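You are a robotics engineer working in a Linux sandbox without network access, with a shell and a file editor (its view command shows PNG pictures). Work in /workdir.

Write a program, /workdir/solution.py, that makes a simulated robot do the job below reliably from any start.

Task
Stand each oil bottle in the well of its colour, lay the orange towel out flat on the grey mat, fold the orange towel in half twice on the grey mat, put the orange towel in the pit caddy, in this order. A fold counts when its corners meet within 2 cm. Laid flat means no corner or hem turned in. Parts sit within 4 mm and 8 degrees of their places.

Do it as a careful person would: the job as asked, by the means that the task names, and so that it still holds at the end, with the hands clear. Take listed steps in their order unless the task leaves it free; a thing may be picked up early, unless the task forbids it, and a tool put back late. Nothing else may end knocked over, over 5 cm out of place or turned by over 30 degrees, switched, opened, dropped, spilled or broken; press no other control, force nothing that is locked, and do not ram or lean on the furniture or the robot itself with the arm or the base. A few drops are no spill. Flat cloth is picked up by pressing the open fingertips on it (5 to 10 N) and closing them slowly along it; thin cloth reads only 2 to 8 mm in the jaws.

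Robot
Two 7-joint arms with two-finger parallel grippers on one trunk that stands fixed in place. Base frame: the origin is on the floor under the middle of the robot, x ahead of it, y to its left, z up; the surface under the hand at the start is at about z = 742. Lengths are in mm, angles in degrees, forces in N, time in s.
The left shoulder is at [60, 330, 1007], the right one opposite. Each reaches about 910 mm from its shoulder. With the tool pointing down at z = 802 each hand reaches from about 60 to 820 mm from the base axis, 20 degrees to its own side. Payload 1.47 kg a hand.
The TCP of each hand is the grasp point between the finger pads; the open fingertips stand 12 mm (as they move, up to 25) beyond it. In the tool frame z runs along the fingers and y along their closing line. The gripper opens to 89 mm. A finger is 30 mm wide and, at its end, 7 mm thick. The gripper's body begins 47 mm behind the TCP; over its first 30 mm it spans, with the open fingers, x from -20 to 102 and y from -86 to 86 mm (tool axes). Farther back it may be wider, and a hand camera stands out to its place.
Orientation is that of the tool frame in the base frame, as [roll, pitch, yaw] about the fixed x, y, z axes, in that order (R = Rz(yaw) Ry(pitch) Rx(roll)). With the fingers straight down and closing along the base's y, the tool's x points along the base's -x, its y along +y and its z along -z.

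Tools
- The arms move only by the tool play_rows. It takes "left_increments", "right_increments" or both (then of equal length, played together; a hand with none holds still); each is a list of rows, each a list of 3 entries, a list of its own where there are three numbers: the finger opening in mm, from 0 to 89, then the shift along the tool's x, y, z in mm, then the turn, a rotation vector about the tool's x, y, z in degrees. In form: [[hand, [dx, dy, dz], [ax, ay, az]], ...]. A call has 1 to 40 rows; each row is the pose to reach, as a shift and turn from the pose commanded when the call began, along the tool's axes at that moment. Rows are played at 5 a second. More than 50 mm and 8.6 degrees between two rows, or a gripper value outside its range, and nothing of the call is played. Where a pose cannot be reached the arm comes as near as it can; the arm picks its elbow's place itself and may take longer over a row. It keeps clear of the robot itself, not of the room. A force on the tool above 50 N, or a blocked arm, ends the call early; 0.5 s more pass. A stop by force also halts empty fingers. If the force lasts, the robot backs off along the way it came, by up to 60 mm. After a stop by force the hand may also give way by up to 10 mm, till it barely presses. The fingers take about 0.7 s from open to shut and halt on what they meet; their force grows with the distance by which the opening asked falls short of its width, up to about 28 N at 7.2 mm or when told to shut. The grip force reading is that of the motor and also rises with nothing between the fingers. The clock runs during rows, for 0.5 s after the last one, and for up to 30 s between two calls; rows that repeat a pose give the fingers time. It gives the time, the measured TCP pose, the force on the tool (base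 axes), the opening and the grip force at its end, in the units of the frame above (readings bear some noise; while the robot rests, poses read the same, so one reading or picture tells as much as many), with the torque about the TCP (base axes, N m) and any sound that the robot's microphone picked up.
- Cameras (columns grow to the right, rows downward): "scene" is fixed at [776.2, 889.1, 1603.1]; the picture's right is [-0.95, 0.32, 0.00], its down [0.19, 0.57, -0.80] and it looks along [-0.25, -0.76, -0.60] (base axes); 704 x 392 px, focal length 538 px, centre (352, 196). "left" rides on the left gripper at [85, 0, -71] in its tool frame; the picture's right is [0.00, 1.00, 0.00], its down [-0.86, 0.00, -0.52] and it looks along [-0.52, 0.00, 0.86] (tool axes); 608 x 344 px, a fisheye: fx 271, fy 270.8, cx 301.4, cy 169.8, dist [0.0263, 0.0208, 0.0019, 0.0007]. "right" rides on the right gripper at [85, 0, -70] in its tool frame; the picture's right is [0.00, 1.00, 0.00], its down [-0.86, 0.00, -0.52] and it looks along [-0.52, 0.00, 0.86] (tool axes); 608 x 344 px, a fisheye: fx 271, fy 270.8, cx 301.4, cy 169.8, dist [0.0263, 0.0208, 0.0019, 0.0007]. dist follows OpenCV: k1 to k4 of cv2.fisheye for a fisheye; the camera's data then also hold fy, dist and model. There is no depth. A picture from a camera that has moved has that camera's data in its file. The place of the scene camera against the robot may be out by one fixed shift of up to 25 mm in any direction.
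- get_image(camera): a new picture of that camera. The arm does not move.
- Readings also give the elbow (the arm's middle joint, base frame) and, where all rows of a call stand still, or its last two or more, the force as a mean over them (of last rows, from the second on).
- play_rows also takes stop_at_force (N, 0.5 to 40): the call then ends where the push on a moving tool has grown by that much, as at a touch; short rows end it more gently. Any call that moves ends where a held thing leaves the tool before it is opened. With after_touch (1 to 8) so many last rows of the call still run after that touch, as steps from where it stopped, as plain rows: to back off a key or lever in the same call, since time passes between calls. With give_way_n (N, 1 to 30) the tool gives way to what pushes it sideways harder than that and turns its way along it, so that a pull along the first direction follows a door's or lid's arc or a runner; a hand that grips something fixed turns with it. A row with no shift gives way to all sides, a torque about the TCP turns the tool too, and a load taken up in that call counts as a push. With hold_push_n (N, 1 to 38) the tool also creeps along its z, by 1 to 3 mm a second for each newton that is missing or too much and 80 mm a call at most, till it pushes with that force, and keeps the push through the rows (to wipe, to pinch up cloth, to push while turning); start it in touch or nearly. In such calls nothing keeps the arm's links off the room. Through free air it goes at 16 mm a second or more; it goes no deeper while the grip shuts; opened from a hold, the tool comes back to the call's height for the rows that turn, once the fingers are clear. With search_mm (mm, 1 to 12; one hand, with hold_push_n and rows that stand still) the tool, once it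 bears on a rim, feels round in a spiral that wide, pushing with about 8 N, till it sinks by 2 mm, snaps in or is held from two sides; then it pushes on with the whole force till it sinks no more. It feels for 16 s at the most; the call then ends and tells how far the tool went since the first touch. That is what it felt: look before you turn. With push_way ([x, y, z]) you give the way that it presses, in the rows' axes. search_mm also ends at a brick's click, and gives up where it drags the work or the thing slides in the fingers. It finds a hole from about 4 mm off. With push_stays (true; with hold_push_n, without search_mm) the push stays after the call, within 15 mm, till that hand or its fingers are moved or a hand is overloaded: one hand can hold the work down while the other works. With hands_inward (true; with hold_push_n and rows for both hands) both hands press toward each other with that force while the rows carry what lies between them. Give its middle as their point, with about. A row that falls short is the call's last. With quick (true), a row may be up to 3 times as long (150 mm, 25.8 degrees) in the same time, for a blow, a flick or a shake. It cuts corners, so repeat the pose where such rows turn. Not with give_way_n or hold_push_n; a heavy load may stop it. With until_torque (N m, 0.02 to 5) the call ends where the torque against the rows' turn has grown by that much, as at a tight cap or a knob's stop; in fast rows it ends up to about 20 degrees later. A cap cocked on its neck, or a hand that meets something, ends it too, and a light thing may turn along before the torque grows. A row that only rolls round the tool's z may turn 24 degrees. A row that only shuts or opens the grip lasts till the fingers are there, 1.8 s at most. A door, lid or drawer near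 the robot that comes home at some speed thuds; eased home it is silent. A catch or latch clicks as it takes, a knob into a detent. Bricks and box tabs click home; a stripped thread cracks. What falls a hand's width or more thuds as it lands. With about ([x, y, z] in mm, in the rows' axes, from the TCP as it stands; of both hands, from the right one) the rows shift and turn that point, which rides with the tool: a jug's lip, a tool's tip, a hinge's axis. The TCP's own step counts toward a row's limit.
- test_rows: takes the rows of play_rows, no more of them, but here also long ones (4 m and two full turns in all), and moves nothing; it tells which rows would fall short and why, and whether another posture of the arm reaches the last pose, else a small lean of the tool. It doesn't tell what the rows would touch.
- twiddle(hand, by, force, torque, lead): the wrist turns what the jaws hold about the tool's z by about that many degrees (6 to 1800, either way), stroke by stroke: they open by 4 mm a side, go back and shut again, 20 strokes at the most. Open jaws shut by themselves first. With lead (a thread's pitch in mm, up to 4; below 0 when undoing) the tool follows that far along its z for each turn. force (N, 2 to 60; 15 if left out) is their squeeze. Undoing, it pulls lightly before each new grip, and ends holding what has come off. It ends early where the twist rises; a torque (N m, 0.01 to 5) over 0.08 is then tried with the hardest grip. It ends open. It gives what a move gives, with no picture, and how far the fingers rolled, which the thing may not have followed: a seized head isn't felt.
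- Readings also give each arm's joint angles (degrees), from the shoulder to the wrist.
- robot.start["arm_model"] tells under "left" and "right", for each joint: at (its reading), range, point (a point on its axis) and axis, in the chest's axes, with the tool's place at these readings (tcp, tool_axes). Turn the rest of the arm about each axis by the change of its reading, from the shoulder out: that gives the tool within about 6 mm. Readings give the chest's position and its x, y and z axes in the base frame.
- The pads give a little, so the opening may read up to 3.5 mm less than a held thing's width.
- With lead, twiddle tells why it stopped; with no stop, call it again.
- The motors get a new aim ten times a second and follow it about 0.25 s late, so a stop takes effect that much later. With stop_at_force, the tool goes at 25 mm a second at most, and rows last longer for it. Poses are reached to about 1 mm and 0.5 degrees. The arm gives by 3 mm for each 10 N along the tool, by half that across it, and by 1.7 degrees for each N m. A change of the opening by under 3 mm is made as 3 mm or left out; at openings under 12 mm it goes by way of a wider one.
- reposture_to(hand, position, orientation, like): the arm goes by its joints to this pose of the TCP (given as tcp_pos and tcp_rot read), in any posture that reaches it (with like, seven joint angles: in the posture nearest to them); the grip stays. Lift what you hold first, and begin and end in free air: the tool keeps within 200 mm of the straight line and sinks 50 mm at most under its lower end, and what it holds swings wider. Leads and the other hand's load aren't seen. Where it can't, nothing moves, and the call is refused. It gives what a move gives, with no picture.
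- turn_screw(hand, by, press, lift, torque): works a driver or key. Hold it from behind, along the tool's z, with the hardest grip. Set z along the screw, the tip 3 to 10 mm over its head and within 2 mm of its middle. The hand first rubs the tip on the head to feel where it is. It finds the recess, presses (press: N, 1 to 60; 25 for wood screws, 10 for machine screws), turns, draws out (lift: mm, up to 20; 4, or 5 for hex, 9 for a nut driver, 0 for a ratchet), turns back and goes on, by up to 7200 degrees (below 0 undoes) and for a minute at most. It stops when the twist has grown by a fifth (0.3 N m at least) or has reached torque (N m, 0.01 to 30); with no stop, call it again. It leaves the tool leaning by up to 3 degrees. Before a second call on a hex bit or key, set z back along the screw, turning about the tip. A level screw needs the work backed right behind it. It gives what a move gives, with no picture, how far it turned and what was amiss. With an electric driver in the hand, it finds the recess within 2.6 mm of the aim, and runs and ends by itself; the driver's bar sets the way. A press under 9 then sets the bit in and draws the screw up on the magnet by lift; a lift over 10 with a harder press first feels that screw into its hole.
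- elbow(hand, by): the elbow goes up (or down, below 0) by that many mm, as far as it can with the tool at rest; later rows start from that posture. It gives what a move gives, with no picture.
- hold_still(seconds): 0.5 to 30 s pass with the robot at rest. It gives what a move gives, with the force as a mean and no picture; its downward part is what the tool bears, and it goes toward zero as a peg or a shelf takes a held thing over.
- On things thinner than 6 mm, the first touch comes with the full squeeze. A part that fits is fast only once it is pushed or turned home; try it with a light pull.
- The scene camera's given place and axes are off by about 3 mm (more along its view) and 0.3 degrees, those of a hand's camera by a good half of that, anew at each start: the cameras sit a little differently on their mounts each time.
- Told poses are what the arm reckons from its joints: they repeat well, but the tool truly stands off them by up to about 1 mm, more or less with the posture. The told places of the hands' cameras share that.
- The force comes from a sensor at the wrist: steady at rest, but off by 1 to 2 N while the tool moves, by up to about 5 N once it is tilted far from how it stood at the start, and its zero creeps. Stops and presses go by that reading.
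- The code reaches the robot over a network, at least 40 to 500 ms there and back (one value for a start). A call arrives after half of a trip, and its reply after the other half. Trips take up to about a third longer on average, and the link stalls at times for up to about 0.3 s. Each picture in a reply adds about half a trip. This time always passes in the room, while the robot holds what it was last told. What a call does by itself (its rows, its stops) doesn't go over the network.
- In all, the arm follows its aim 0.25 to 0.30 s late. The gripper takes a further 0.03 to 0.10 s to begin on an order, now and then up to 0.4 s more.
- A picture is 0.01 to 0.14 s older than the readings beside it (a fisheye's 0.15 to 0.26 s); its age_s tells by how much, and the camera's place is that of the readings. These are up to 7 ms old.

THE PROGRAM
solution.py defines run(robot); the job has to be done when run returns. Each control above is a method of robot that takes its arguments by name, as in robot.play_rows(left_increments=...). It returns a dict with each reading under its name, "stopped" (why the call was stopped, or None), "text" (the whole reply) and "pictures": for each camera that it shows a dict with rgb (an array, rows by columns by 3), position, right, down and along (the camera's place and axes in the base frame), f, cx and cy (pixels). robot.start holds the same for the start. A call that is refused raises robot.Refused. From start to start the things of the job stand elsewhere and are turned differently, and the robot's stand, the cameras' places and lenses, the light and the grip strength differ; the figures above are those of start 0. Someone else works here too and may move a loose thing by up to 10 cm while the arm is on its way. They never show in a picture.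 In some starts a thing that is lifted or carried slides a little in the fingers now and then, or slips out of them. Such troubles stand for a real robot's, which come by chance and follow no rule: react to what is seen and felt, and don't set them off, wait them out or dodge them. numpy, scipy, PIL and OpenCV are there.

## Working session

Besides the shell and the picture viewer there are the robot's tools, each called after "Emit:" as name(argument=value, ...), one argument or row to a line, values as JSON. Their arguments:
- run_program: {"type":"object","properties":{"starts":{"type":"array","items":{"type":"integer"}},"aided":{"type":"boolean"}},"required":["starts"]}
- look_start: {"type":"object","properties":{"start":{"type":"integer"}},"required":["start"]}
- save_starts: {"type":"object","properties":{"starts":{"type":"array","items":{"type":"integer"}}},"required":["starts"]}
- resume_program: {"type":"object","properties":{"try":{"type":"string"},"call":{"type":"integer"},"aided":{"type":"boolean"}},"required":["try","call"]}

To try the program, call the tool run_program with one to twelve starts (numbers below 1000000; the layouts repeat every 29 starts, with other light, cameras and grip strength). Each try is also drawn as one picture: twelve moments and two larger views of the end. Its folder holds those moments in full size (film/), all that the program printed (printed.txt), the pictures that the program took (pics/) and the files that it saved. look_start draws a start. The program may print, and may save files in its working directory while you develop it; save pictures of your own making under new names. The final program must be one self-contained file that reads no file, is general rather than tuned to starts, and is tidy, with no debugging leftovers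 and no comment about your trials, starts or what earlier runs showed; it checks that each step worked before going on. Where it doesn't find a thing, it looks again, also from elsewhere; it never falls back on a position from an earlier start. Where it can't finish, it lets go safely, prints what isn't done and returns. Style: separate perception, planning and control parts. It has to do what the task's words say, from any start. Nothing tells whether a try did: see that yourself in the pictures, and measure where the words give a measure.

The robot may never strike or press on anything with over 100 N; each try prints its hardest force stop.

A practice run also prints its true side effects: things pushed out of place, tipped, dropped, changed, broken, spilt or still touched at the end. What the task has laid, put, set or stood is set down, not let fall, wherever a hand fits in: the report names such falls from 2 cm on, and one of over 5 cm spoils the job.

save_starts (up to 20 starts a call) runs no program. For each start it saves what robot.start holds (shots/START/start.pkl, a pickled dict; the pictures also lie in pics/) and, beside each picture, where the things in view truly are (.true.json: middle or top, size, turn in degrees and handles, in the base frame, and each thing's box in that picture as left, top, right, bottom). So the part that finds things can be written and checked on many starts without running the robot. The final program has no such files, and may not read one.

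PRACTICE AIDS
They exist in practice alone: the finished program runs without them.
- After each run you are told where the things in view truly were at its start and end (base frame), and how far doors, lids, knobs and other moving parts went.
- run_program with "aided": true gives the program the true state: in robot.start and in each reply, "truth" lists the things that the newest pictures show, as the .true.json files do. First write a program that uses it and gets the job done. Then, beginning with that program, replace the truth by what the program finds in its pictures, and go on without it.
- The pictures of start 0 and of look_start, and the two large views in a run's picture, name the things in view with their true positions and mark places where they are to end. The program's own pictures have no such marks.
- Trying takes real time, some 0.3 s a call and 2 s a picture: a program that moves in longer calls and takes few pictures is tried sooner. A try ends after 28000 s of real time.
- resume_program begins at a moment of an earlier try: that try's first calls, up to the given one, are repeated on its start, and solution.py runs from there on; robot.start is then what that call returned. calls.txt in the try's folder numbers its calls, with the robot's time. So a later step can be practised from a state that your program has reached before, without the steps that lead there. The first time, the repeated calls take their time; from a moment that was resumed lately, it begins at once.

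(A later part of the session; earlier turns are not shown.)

```bash
cd /workdir; wc -l src/* dev/hook.py; cat src/a_base.py src/b_see2.py
```

```text
  112 src/a_base.py
  254 src/b_see.py
  148 src/b_see2.py
  114 src/c_plan.py
  241 src/c_plan2.py
  102 src/d_ctl.py
  178 src/e_bottles.py
  165 src/e_towel.py
   41 dev/hook.py
 1355 total
"""Stands the oil bottles in their wells, spreads and folds the towel, and puts it in the caddy.

The file has five parts: geometry, perception, planning, control and the steps of the job.
Lengths are in mm, angles in degrees, forces in N; places are in the robot's base frame.
"""
from collections import namedtuple
from contextlib import suppress
from itertools import combinations, permutations, product

import cv2
import numpy as np
from scipy.spatial.transform import Rotation

# The robot
HANDS = ("left", "right")
SHOULDER = {"left": np.array([60.0, 330.0, 1007.0]), "right": np.array([60.0, -330.0, 1007.0])}
WRIST_TO_TCP = 247.0
WRIST_OFFSET = 76.0
FULL_STRETCH = 640.0            # shoulder to wrist, with the elbow not quite straight
EASY_STRETCH = 625.0
CAMERA_IN_TOOL = np.array([85.0, 0.0, -71.0])
CLEAR_VIEW = 21.0               # from the tool's z to the middle of what the fingers leave free
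TIP = 25.0                      # how far the nearly shut fingertips stand beyond the TCP
OPEN = 89.0

# The things
TABLE = 742.0
HUES = {"red": 4.0, "yellow": 54.0, "green": 135.0, "blue": 218.0, "purple": 279.0}
RIM = 776.5                     # height of the rings on the wells
WELL_PITCH = 35.5
WELLS_TO_TRAY = 135.0           # from the row of wells to the middle of the tray
CADDY_SIZE = (274.0, 184.0)
WELLS_TO_MIDDLE = 115.0
FLOOR = 744.5                   # floor of the tray and of the wells
BOTTLE_RADIUS = 13.0
BOTTLE_HEIGHT = 95.0
CAP_HEIGHT = 78.0               # middle of the cap over the bottle's foot
GRIP_HEIGHT = 66.0              # TCP over the foot of a held bottle
FOOT_HIDDEN = 1.3               # the foot's rounded edge looks this much farther off than it is
MAT_SIZE = np.array([494.0, 474.0])
TOWEL_LENGTH, TOWEL_WIDTH = 372.0, 257.0
CARRY = 1160.0                  # height at which a hand carries the hanging towel


# ======================================================================================
# Geometry
# ======================================================================================

Pose = namedtuple("Pose", "pos yaw lean grip")
Pose.__doc__ = """A pose of a hand: the tool points down with its camera toward the heading
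`yaw`; then the fingers swing out along the level vector `lean`, by its length in degrees."""


def pose_at(xy, z, yaw, grip, lean=(0.0, 0.0)):
    return Pose(np.array([xy[0], xy[1], z], float), float(yaw), np.array(lean, float), float(grip))


def norm(v):
    return float(np.linalg.norm(v))


def unit(v):
    return np.asarray(v, float) / max(norm(v), 1e-9)


def wrap(angle):
    return (angle + 180.0) % 360.0 - 180.0


def heading(v):
    return float(np.degrees(np.arctan2(v[1], v[0])))


def way(angle):
    return np.array([np.cos(np.radians(angle)), np.sin(np.radians(angle))])


def left_of(v):
    return np.array([-v[1], v[0]])


def swing(lean):
    return Rotation.from_rotvec([lean[1], -lean[0], 0.0], degrees=True)


def rotation(pose):
    return swing(pose.lean) * Rotation.from_euler("xyz", [180.0, 0.0, pose.yaw], degrees=True)


def pose_from(position, turn, grip):
    axis = turn.apply([0.0, 0.0, 1.0])
    lean = unit(axis[:2]) * np.degrees(np.arctan2(norm(axis[:2]), -axis[2]))
    yaw = heading((swing(lean).inv() * turn).apply([1.0, 0.0, 0.0]))
    return Pose(np.array(position, float), yaw, lean, grip)


def shifted(pose, xy=(0.0, 0.0), z=0.0):
    return pose._replace(pos=pose.pos + [xy[0], xy[1], z])


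def project(picture, points):
    """Pixels (column, row) at which a hand camera shows points of the base frame."""
    d = np.asarray(points, float) - picture["position"]
    x, y, z = d @ picture["right"], d @ picture["down"], d @ picture["along"]
    r = np.maximum(np.hypot(x, y), 1e-9)
    angle = np.arctan2(r, z)
    k, a2 = picture["dist"], angle * angle
    scale = angle * (1 + a2 * (k[0] + a2 * (k[1] + a2 * (k[2] + a2 * k[3])))) / r
    return np.stack([picture["cx"] + picture["f"] * x * scale,
                     picture["cy"] + picture["fy"] * y * scale], -1)


# ------------------------------------------------------------------------ mat and towel

class Mat(namedtuple("Mat", "middle out")):
    """`out` runs along the mat's sides, away from the robot."""

    @property
    def left(self):
        return left_of(self.out)

    def place(self, depth, side):
        """The place `depth` behind the mat's front edge and `side` to the left of its middle."""
        return self.middle + (depth - MAT_SIZE[0] / 2) * self.out + side * self.left

    def depth(self, xy):
        return (xy - self.middle) @ self.out + MAT_SIZE[0] / 2

    def side(self, xy):
        return (xy - self.middle) @ self.left

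    def margin(self, points):
        """How far the outermost of some points lies inside the mat."""
        offsets = np.abs((np.asarray(points) - self.middle) @ np.transpose([self.out, self.left]))
        return float((MAT_SIZE / 2 - offsets).min())


def find_mat(picture, middle):
    """The rectangle of the mat's size that is grey inside its edge and wood outside it."""
    plan = Plan(picture, middle, 600.0, TABLE, 3.0)
    red, _, blue = cv2.split(plan.rgb)
    warmth = np.clip(((red - blue) / (red + blue + 0.02) - 0.06) / 0.06, -1, 1) * plan.seen
    grid = np.dstack(np.mgrid[-122:123, -122:123] * plan.step)
    best, mat = 0.3, None
    for angle in range(-44, 45, 2):
        axes = np.transpose([way(angle), way(angle + 90)])
        beyond = (np.abs(grid @ axes) - MAT_SIZE / 2).max(2)
        outside, inside = (beyond > 0) & (beyond < 15), (beyond < 0) & (beyond > -15)
        kernel = np.float32(outside / outside.sum() - inside / inside.sum()) / 2
        fit = cv2.filter2D(np.float32(warmth), -1, kernel, borderType=cv2.BORDER_CONSTANT)
        if fit.max() > best:
            best = fit.max()
            mat = Mat(plan.place(*np.unravel_index(fit.argmax(), fit.shape)), way(angle))
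    return mat


Tip = namedtuple("Tip", "xy inward angle to_stripe index")
Box = namedtuple("Box", "middle out depth width")


def fit_line(points):
    """A point on the line through points, and its direction from the first to the last."""
    direction = np.linalg.svd(points - points.mean(0), full_matrices=False)[2][0]
    return points.mean(0), direction * np.sign(direction @ (points[-1] - points[0]))


def crossing(a, b):
    return a[0] + a[1] * (left_of(b[1]) @ (b[0] - a[0])) / (left_of(b[1]) @ a[1])


class Cloth:
    """The towel's outline, counterclockwise with a point every PITCH mm."""

    PITCH = 2.0

    def __init__(self, plan, mask, white):
        contour = max(cv2.findContours(mask, cv2.RETR_EXTERNAL, cv2.CHAIN_APPROX_NONE)[0], key=len)
        points = plan.origin + plan.step * contour[:, 0, ::-1]
        points = np.mean([np.roll(points, k, 0) for k in range(-2, 3)], axis=0)
        if cv2.contourArea(np.float32(points), True) < 0:
            points = points[::-1]
        run = np.cumsum(np.linalg.norm(points - np.roll(points, 1, 0), axis=1))
        marks = np.arange(run[0], run[-1], self.PITCH)
        self.outline = np.transpose([np.interp(marks, run, column) for column in points.T])
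        self.area = cv2.contourArea(np.float32(self.outline))
        self.spread = self.area / (TOWEL_LENGTH * TOWEL_WIDTH)
        self.middle = plan.xy[mask > 0].mean(0)
        tangent = np.roll(self.outline, -3, 0) - np.roll(self.outline, 3, 0)
        normal = tangent[:, ::-1] * [-1, 1] / np.linalg.norm(tangent, axis=1)[:, None].clip(1e-6)
        self.stripe = plan.xy[cv2.erode(np.uint8(white), plan.disc(3.0)) > 0]
        self.whole = plan.at(plan.seen, self.outline - 5.0 * normal).min() > 0.5

    def run(self, first, last):
        """Indices of the outline from one index to another."""
        count = len(self.outline)
        return (first + np.arange((last - first) % count + 1)) % count

    def tips(self):
        """The corners of the outline, in their order along it."""
        ahead = np.roll(self.outline, -11, 0) - self.outline
        behind = np.roll(self.outline, 11, 0) - self.outline
        angles = np.degrees(np.arctan2(behind[:, 1], behind[:, 0])
                            - np.arctan2(ahead[:, 1], ahead[:, 0])) % 360
        least = np.min([np.roll(angles, k) for k in range(-9, 10)], axis=0)
        return [Tip(self.outline[i], unit(unit(ahead[i]) + unit(behind[i])), angles[i],
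                    np.linalg.norm(self.stripe - self.outline[i], axis=1).min(initial=200.0), i)
                for i in np.flatnonzero((angles == least) & (angles < 145))]

    def short_hems(self):
        """Pairs of corners (left hand, right hand, seen from outside) of a hem that lies flat."""
        tips = [tip for tip in self.tips() if 88 < tip.angle < 114]
        hems = []
        for first, second in zip(tips, tips[1:] + tips[:1]):
            edge = self.outline[self.run(first.index, second.index)]
            if not 235 < norm(second.xy - first.xy) < 272:
                continue
            line = fit_line(edge[5:-5])
            if np.abs((edge - line[0]) @ left_of(line[1])).max() > 9.0:
                continue
            before = self.outline[self.run(first.index - 35, first.index - 5)]
            after = self.outline[self.run(second.index + 5, second.index + 35)]
            if all(abs(fit_line(side)[1] @ line[1]) < 0.3 for side in (before, after)):
                hems.append((crossing(fit_line(edge[5:40]), fit_line(before)),
                             crossing(fit_line(edge[-40:-5]), fit_line(after))))
        return hems

    def box(self, out):
        """The least rectangle round the outline; its `out` is the side nearest to that given."""
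        angle = cv2.minAreaRect(np.float32(self.outline))[2]
        out = max((way(angle + 90 * k) for k in range(4)), key=lambda side: side @ out)
        axes = np.array([out, left_of(out)])
        low, high = np.percentile(self.outline @ axes.T, [2, 98], axis=0)
        return Box((low + high) / 2 @ axes, out, *(high - low))


def find_towel(picture, middle, z=TABLE + 4.0):
    """The largest orange patch, with the white stripe that runs through it."""
    plan = Plan(picture, middle, 480.0, z, 1.25)
    red, green, _ = cv2.split(plan.rgb)
    tint = cv2.GaussianBlur((red - green) / (red + green + 0.04), (0, 0), 0.8)
    vivid = (tint > 0.175) & (plan.saturation > 0.55) & plan.seen
    core = np.uint8(vivid & (np.abs(plan.hue - 23.0) < 9.0))
    core = cv2.morphologyEx(core, cv2.MORPH_OPEN, plan.disc(4.0))
    count, labels = cv2.connectedComponents(cv2.dilate(core, plan.disc(22.0)))
    areas = np.bincount(labels[core > 0], minlength=count) * plan.step ** 2
    reds = np.bincount(labels[vivid & (np.abs(wrap(plan.hue)) < 8.0)], minlength=count)
    areas[reds * plan.step ** 2 > 0.15 * areas] = 0.0        # the tape gun's roll has a red hub
    if areas.max() < 9000.0:
        return None
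    near = labels == areas.argmax()
    core = near & (core > 0)
    orange = near & (tint > 0.62 * np.median(tint[core])) & (plan.hue > 8.0) & (plan.hue < 40.0)
    orange = cv2.morphologyEx(np.uint8(orange & plan.seen), cv2.MORPH_OPEN, plan.disc(2.5))
    between = cv2.morphologyEx(orange, cv2.MORPH_CLOSE, plan.disc(45.0)) > 0
    level = cv2.blur(green * core, (91, 91)) / cv2.blur(np.float32(core), (91, 91)).clip(1e-3)
    white = between & (plan.saturation < 0.3) & (green > 1.25 * level)
    mask = cv2.morphologyEx(orange | np.uint8(white), cv2.MORPH_CLOSE, plan.disc(4.0))
    return Cloth(plan, mask, white)
```

```bash
cd /workdir; cat src/c_plan.py src/c_plan2.py
```

```text
# ======================================================================================
# Planning
# ======================================================================================

def bearing(hand, xy):
    """Heading from a hand's shoulder to a place."""
    return heading(np.asarray(xy)[:2] - SHOULDER[hand][:2])


def roll(hand, pose):
    """About the angle of the wrist's last joint; 0 with the camera away from the shoulder."""
    return wrap(pose.yaw - bearing(hand, pose.pos))


def stretch(hand, pose):
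    """Distance from the shoulder to the wrist in a pose."""
    axis = rotation(pose).apply([0.0, 0.0, 1.0])
    wrist = pose.pos - WRIST_TO_TCP * axis - SHOULDER[hand]
    along = wrist @ axis
    return float(np.hypot(along, norm(wrist - along * axis) - WRIST_OFFSET))


def easy_yaw(hand, xy, yaw):
    """Of a yaw and its opposite, which close along the same line, the one that rolls less."""
    return min((yaw, yaw + 180.0), key=lambda y: abs(wrap(y - bearing(hand, xy))))


def within_reach(hand, pose, limit=EASY_STRETCH):
    """The pose, with the fingers swung outward just as far as the arm needs."""
    outward = way(bearing(hand, pose.pos))
    for extra in range(0, 91, 2):
        leaned = pose._replace(lean=pose.lean + extra * outward)
        if stretch(hand, leaned) < limit:
            break
    return leaned


def drawn_in(hand, pose, limit=FULL_STRETCH):
    """The pose, moved toward the shoulder just as far as the arm needs."""
    inward = -way(bearing(hand, pose.pos))
    while stretch(hand, pose) > limit:
        pose = shifted(pose, 3.0 * inward)
    return pose


def view_pose(hand, xy, height, yaw=None):
    """Puts the hand's camera over a place on the table, or as nearly over it as it gets."""
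    outward = bearing(hand, xy)
    yaw = outward if yaw is None else yaw
    sight = [-np.sin(np.radians(CLEAR_VIEW)), 0.0, np.cos(np.radians(CLEAR_VIEW))]
    for extra in range(0, 50, 2):
        pose = pose_at(xy, TABLE, yaw, OPEN, CLEAR_VIEW * way(yaw) + extra * way(outward))
        turn = rotation(pose)
        ray = turn.apply(sight)
        pose = pose._replace(pos=pose.pos + ray * height / ray[2] - turn.apply(CAMERA_IN_TOOL))
        if stretch(hand, pose) < EASY_STRETCH:
            break
    return drawn_in(hand, pose, EASY_STRETCH)


def rest_pose(hand):
    side = 1.0 if hand == "left" else -1.0
    return pose_at((330.0, side * 440.0), 1060.0, side * 10.0, OPEN)


def blend(hand, a, b, share):
    """The pose part of the way from a to b; the wrist never rolls through its far side."""
    turn = roll(hand, b) - roll(hand, a) + wrap(bearing(hand, b.pos) - bearing(hand, a.pos))
    return Pose(a.pos + (b.pos - a.pos) * share, a.yaw + turn * share,
                a.lean + (b.lean - a.lean) * share, a.grip + (b.grip - a.grip) * share)


def rows_needed(hand, a, b, step):
    turn = blend(hand, a, b, 1.0).yaw - a.yaw
    slant = np.radians(max(norm(a.lean), norm(b.lean)))
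    angle = np.hypot(turn, norm(b.lean - a.lean)) * (1 + 0.35 * slant)
    return int(np.ceil(max(norm(b.pos - a.pos) / step, angle / 7.8, 1.0)))


# ------------------------------------------------------------------------------ bottles

BottleGrasp = namedtuple("BottleGrasp", "hand pitch pick_yaw place_yaw")
OVER_BOTTLES = BOTTLE_HEIGHT + 8.0      # lift that takes a held bottle over the others


def bottle_pose(grasp, xy, yaw, lift, grip):
    """The pose that holds an upright bottle `lift` above the caddy's floor."""
    z = FLOOR + GRIP_HEIGHT + lift + 0.1 * grasp.pitch
    return pose_at(xy, z, yaw, grip, grasp.pitch * way(yaw))


def plan_bottle(caddy, bottle, colour, hands=HANDS):
    """The most upright way to carry a bottle to its well.

    At the well the fingers have to close across the row, to pass the bottles beside it.
    """
    well, best = caddy.well(colour), None
    for hand in hands:
        for pitch in range(0, 46, 5):
            for skew in (0, -10, 10, -20, 20):
                for turn in (0.0, 180.0):
                    yaw = heading(caddy.row) + turn + skew
                    wrist = abs(wrap(yaw - bearing(hand, well)))
                    grasp = BottleGrasp(hand, pitch, bearing(hand, bottle) if pitch else yaw, yaw)
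                    need = max(stretch(hand, bottle_pose(grasp, xy, y, OVER_BOTTLES, 0))
                               for xy, y in ((bottle, grasp.pick_yaw), (well, yaw)))
                    cost = (pitch + 0.7 * abs(skew) + 0.05 * wrist + 0.5 * max(wrist - 110, 0)
                            + 0.2 * max(need - EASY_STRETCH, 0) + 5 * max(need - FULL_STRETCH, 0)
                            + (12 if hand == "right" else 0))
                    if best is None or cost < best[0]:
                        best = cost, grasp
    return best[1]


# ---------------------------------------------------------------------------- clearances

def balls(hand, pose):
    """Centres and radii of balls that cover a hand, its wrist and its forearm."""
    finger = pose.grip / 2 + 2.0
    shape = np.array([[0, -finger, 5, 16], [0, finger, 5, 16], [0, -finger - 6, -28, 20],
                      [0, finger + 6, -28, 20], [0, -62, -66, 25], [0, 62, -66, 25],
                      [0, 0, -72, 32], [45, 0, -72, 27], [82, 0, -72, 26], [0, 0, -135, 50],
                      [0, 0, -190, 50], [0, 0, -WRIST_TO_TCP, 60]], float)
    centres = pose.pos + rotation(pose).apply(shape[:, :3])
    back = [*-way(bearing(hand, centres[-1])), 0.35]
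    forearm = centres[-1] + np.outer([76, 150, 225, 300], back)
    return np.vstack([centres, forearm]), np.append(shape[:, 3], [62.0] * 4)


def gap_between(poses):
    """The clearance between the two arms."""
    (a, a_radii), (b, b_radii) = (balls(hand, poses[hand]) for hand in HANDS)
    return float((np.linalg.norm(a[:, None] - b, axis=2) - a_radii[:, None] - b_radii).min())


def gap_to_caddy(caddy, hand, pose):
    """The clearance between an arm and the caddy with its bottles in their wells."""
    centres, radii = balls(hand, pose)
    offsets = (centres[:, :2] - caddy.middle) @ np.transpose([caddy.inward, caddy.row])
    to_walls = np.abs(offsets - [WELLS_TO_MIDDLE, 0.0]) - np.array(CADDY_SIZE) / 2
    to_bottles = np.abs(offsets) - [BOTTLE_RADIUS, 2 * WELL_PITCH + BOTTLE_RADIUS]
    gaps = [np.linalg.norm(np.column_stack([level, centres[:, 2] - top]).clip(0), axis=1)
            for level, top in ((to_walls, RIM + 4.0), (to_bottles, FLOOR + BOTTLE_HEIGHT))]
    return float((np.minimum(*gaps) - radii).min())


def least_gap(start, legs):
    """The least clearance between the arms on their way through poses."""
    poses, gaps = dict(start), []
    for leg in legs:
        gaps += [gap_between({h: blend(h, poses[h], leg.get(h, poses[h]), share) for h in HANDS})
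                 for share in np.linspace(0.125, 1.0, 8)]
        poses.update(leg)
    return min(gaps)


def plan_travel(now, goals):
    """Legs that take the hands to their goals through free air without meeting each other."""
    ends = {**now, **goals}
    singly = [[{hand: goals[hand]} for hand in order if hand in goals] for order in (HANDS, HANDS[::-1])]
    aside = [[{a: rest_pose(a)}, {b: ends[b]}] + ([{a: goals[a]}] if a in goals else [])
             for a, b in (HANDS, HANDS[::-1]) if b in goals]
    apart = [[{hand: rest_pose(hand) for hand in HANDS}, goals]]
    options = [[goals]] + singly + aside + apart
    wanted = min(40.0, gap_between(now) - 1.0, gap_between(ends) - 1.0 if len(goals) == 2 else 40.0)
    return max(options, key=lambda legs: min(least_gap(now, legs), wanted))


def awkwardness(caddy, hand, pose):
    """The cost of a pose; over 10 where the arm can't take it or would come near the caddy."""
    wrist = pose.pos - rotation(pose).apply([0.0, 0.0, WRIST_TO_TCP])
    too_near = 215.0 - norm(wrist[:2] - SHOULDER[hand][:2])
    return (norm(pose.lean) / 25.0 + (abs(roll(hand, pose)) / 150.0) ** 4
            + max(abs(roll(hand, pose)) - 145.0, 0.0) + max(too_near, 0.0) + max(too_near / 60.0 + 1.0, 0.0)
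            + max(stretch(hand, pose) - FULL_STRETCH, 0.0)
            + 2.0 * max(12.0 - gap_to_caddy(caddy, hand, pose), 0.0))


# -------------------------------------------------------------------------------- towel

Pinch = namedtuple("Pinch", "pose slide")
Pinch.__doc__ = "The open hand on the cloth, and the way that it slides while it shuts."
Hold = namedtuple("Hold", "span ends")
Hold.__doc__ = "How far apart the hands could draw the towel, and where they let go of it."


class Pair(namedtuple("Pair", "yaws span out")):
    """Two hands that hold the towel `span` apart, across the heading `out`; `yaws` gives the
    yaw of each against that heading."""

    def at(self, middle, z):
        across = left_of(way(self.out)) * self.span / 2
        return {hand: within_reach(hand, pose_at(middle + side * across, z, self.out + self.yaws[hand], 0.0))
                for hand, side in zip(HANDS, (1.0, -1.0))}


def pair_of(poses):
    across = poses["left"].pos[:2] - poses["right"].pos[:2]
    out = heading(across) - 90.0
    return Pair({hand: wrap(pose.yaw - out) for hand, pose in poses.items()}, norm(across), out)


def middle_of(poses):
    return np.mean([pose.pos[:2] for pose in poses.values()], axis=0)


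def pinch_at(hand, xy, yaw, opening, slide=(0.0, 0.0), pitch=0.0):
    """A pinch with both fingertips on the table: for reach, it may only tip about its closing line."""
    outward = np.sign(way(yaw) @ way(bearing(hand, xy)))
    for extra in range(0, 31, 2):
        tilt = np.clip(pitch + outward * extra, -30.0, 30.0)
        pose = pose_at(xy + np.clip(0.6 * tilt, -7.0, 7.0) * way(yaw), TABLE, yaw, opening, tilt * way(yaw))
        pose = pose._replace(pos=pose.pos - rotation(pose).apply([0.0, 0.0, TIP]))
        if stretch(hand, pose) < EASY_STRETCH:
            break
    return Pinch(pose, np.array(slide, float))


def approach(pinches):
    """The poses from which the hands come down on the cloth."""
    return {hand: drawn_in(hand, shifted(pinch.pose, z=150.0)) for hand, pinch in pinches.items()}


def plan_lift(mat, poses, side):
    """Legs that lift the towel with both hands and bring it over the front of the mat."""
    pair, middle, front = pair_of(poses), middle_of(poses), mat.place(110.0, side)
    raised = {hand: drawn_in(hand, shifted(pose, z=170.0)._replace(grip=0.0)) for hand, pose in poses.items()}
    square = pair._replace(out=heading(mat.out))
    return [raised, square.at((middle + front) / 2, CARRY), square.at(front, CARRY)]


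def can_lift(caddy, mat, pinches, slant=-20.0):
    """Whether both hands can pinch, lift and lay without meeting or winding a wrist round."""
    poses = {hand: pinch.pose for hand, pinch in pinches.items()}
    legs = [poses] + plan_lift(mat, poses, min(flat_side(caddy, mat), 0.0))
    legs.append(pair_of(poses)._replace(out=heading(mat.out) + slant).at(mat.place(300.0, -60.0), TABLE + 50.0))
    rolls = np.array([[roll(hand, leg[hand]) for hand in HANDS] for leg in legs])
    return (np.abs(rolls).max() < 152.0 and np.abs(np.diff(rolls, axis=0)).max() < 150.0
            and least_gap(approach(pinches), legs) > 18.0)


def tip_pinches(caddy, mat, hand, tip, inset):
    """Ways in which a hand can straddle a tip of the towel, with their costs."""
    xy, opening = tip.xy + inset * tip.inward, 38.0 + inset
    for _ in range(12):
        if mat.depth(xy) - abs(left_of(tip.inward) @ mat.out) * opening / 2 < -12.0:
            xy, opening = xy + 3.0 * tip.inward, min(opening + 5.0, 86.0)
    moved = norm(xy - tip.xy) - inset
    options = [pinch_at(hand, xy, heading(tip.inward) + turn, opening, pitch=pitch)
               for turn in (0.0, 180.0) for pitch in (0.0, 18.0, -18.0)]
    return [(awkwardness(caddy, hand, pinch.pose) + moved / 20.0, pinch) for pinch in options]


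def doubt(tip):
    """True corners are mostly sharp, and the stripe runs far from them."""
    return max(tip.angle - 98.0, 0.0) / 14.0 + 2.0 * np.clip((60.0 - tip.to_stripe) / 30.0, 0.0, 1.0)


def promise(tips, last):
    """How likely two tips are the ends of a short hem; the more so, the higher.

    After a hold across a diagonal or a long hem, a corner that was held and one that hung down
    share a short hem; after any other hold, the two that hung down do.
    """
    span, doubts = norm(tips[0].xy - tips[1].xy), np.array([doubt(tip) for tip in tips])
    if last is None:
        return -doubts.sum() + span / 100.0
    held = np.array([min(norm(tip.xy - end) for end in last.ends) < 75.0 for tip in tips])
    if last.span > 300.0:
        doubts[held] = doubts[held].clip(0.0, 0.5)
        return -doubts.sum() - 4.0 * (held.sum() != 1) - np.clip((span - 262.0) / 12.0, 0.0, 1.5)
    return -doubts.sum() - 1.5 * held.sum() - max(200.0 - span, 0.0) / 40.0


def plan_tips(caddy, mat, cloth, last, inset):
    """Pinches for both hands on the two most promising tips that they can take together."""
    tips = cloth.tips()
    options = {hand: [tip_pinches(caddy, mat, hand, tip, inset) for tip in tips] for hand in HANDS}
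    plans = [(0.6 * (cost + more) - promise((tips[i], tips[j]), last), {"left": left, "right": right})
             for i, j in permutations(range(len(tips)), 2)
             if (tips[i].xy - tips[j].xy) @ mat.left > -20.0 and norm(tips[i].xy - tips[j].xy) > 125.0
             for (cost, left), (more, right) in product(options["left"][i], options["right"][j])]
    for cost, plan in sorted(plans, key=lambda entry: entry[0]):
        if cost < 7.0 and gap_between({h: p.pose for h, p in plan.items()}) > 18.0 and can_lift(caddy, mat, plan):
            dbg('tips',[(r1(t.xy),round(t.angle)) for t in tips],round(cost,1))
            return plan
    return None


def plan_tip(caddy, mat, cloth, inset):
    """A pinch for one hand on the likeliest corner."""
    options = [(doubt(tip) + cost + (hand == "left"), {hand: pinch}) for tip in cloth.tips() for hand in HANDS
               for cost, pinch in tip_pinches(caddy, mat, hand, tip, inset)]
    options += [(6.0 + awkwardness(caddy, hand, pinch.pose), {hand: pinch}) for hand in HANDS
                for pinch in (pinch_at(hand, cloth.middle, yaw, 60.0) for yaw in range(0, 360, 45))]
    return min(options, key=lambda entry: entry[0])[1]


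def plan_hem(caddy, mat, cloth):
    """Pinches on the corners of a short hem that lies flat and faces the robot."""
    for left, right in cloth.short_hems():
        across = unit(left - right)
        inward = -left_of(across)
        plan = {hand: pinch_at(hand, corner + 13.0 * inward + 20.0 * along, heading(inward), 42.0, 16.0 * along)
                for hand, corner, along in (("left", left, -across), ("right", right, across))}
        if (inward @ mat.out > 0.3 and min(mat.depth(left), mat.depth(right)) > -15.0
                and all(awkwardness(caddy, hand, plan[hand].pose) < 3.0 for hand in HANDS)
                and can_lift(caddy, mat, plan, 0.0)):
            return plan
    return None


def plan_trail(caddy, mat, pair):
    """Legs that draw the hanging towel away from the robot, so that its free end trails."""
    hang = min(TOWEL_LENGTH * TOWEL_WIDTH / (pair.span + 45.0), TOWEL_LENGTH) - 15.0
    out = heading(mat.out) - (20.0 if pair.span > 300.0 else 0.0)
    low, options = TABLE + 45.0, []
    for span, depth, side in product(np.arange(pair.span, min(pair.span - 1.0, 230.0), -25.0),
                                     (310.0, 280.0, 250.0), range(40, -121, -20)):
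        laying, end = pair._replace(span=span, out=out), mat.place(depth, side)
        poses = laying.at(end, low)
        faults = (-195.0 - mat.side(poses["right"].pos[:2]), 60.0 - caddy.distance(poses["left"].pos),
                  15.0 - gap_to_caddy(caddy, "left", poses["left"]._replace(grip=60.0)),
                  norm(poses["left"].lean) - 32.0, 18.0 - gap_between(poses))
        options.append((max(0.0, *faults), len(options), laying, end))
        if not options[-1][0]:
            break
    laying, end = min(options)[2:]
    travel = (mat.depth(end) - 20.0) / (way(out) @ mat.out)
    start, touch = end - travel * way(out), TABLE + TIP + hang
    half = max(touch - 0.4 * travel, low + 0.45 * (touch - low))
    stops = [(start, CARRY), (start, touch + 10.0), (start + 0.55 * (end - start), half),
             (end, max(half - 0.55 * travel, low + 10.0)), (end, low)]
    return [laying.at(*stop) for stop in stops]


def plan_draw(mat, hand, pose):
    """Legs in which one hand lifts the towel and draws it out along the front of the mat."""
    toward = -1.0 if hand == "right" else 1.0
    middle = 10.0 if hand == "right" else 50.0
    stops = [(pose.pos[:2], max(pose.pos[2], TABLE + 200.0)), (mat.place(70.0, middle - 170.0 * toward), CARRY + 20.0),
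             (mat.place(90.0, middle + 160.0 * toward), TABLE + 120.0), (mat.place(90.0, middle + 170.0 * toward), TABLE + 45.0)]
    wrist = np.clip(roll(hand, pose), -120.0, 120.0)
    return [{hand: within_reach(hand, pose_at(xy, z, bearing(hand, xy) + wrist, 0.0))} for xy, z in stops]


def flat_side(caddy, mat):
    """How far to the left of the mat's middle the flat towel can lie, clear of the caddy."""
    for side in range(70, -91, -5):
        hem = np.linspace(*(mat.place(depth, side + TOWEL_WIDTH / 2) for depth in (45.0, 420.0)), 20)
        if min(caddy.distance(xy) for xy in hem) > 30.0:
            break
    return float(side)
```

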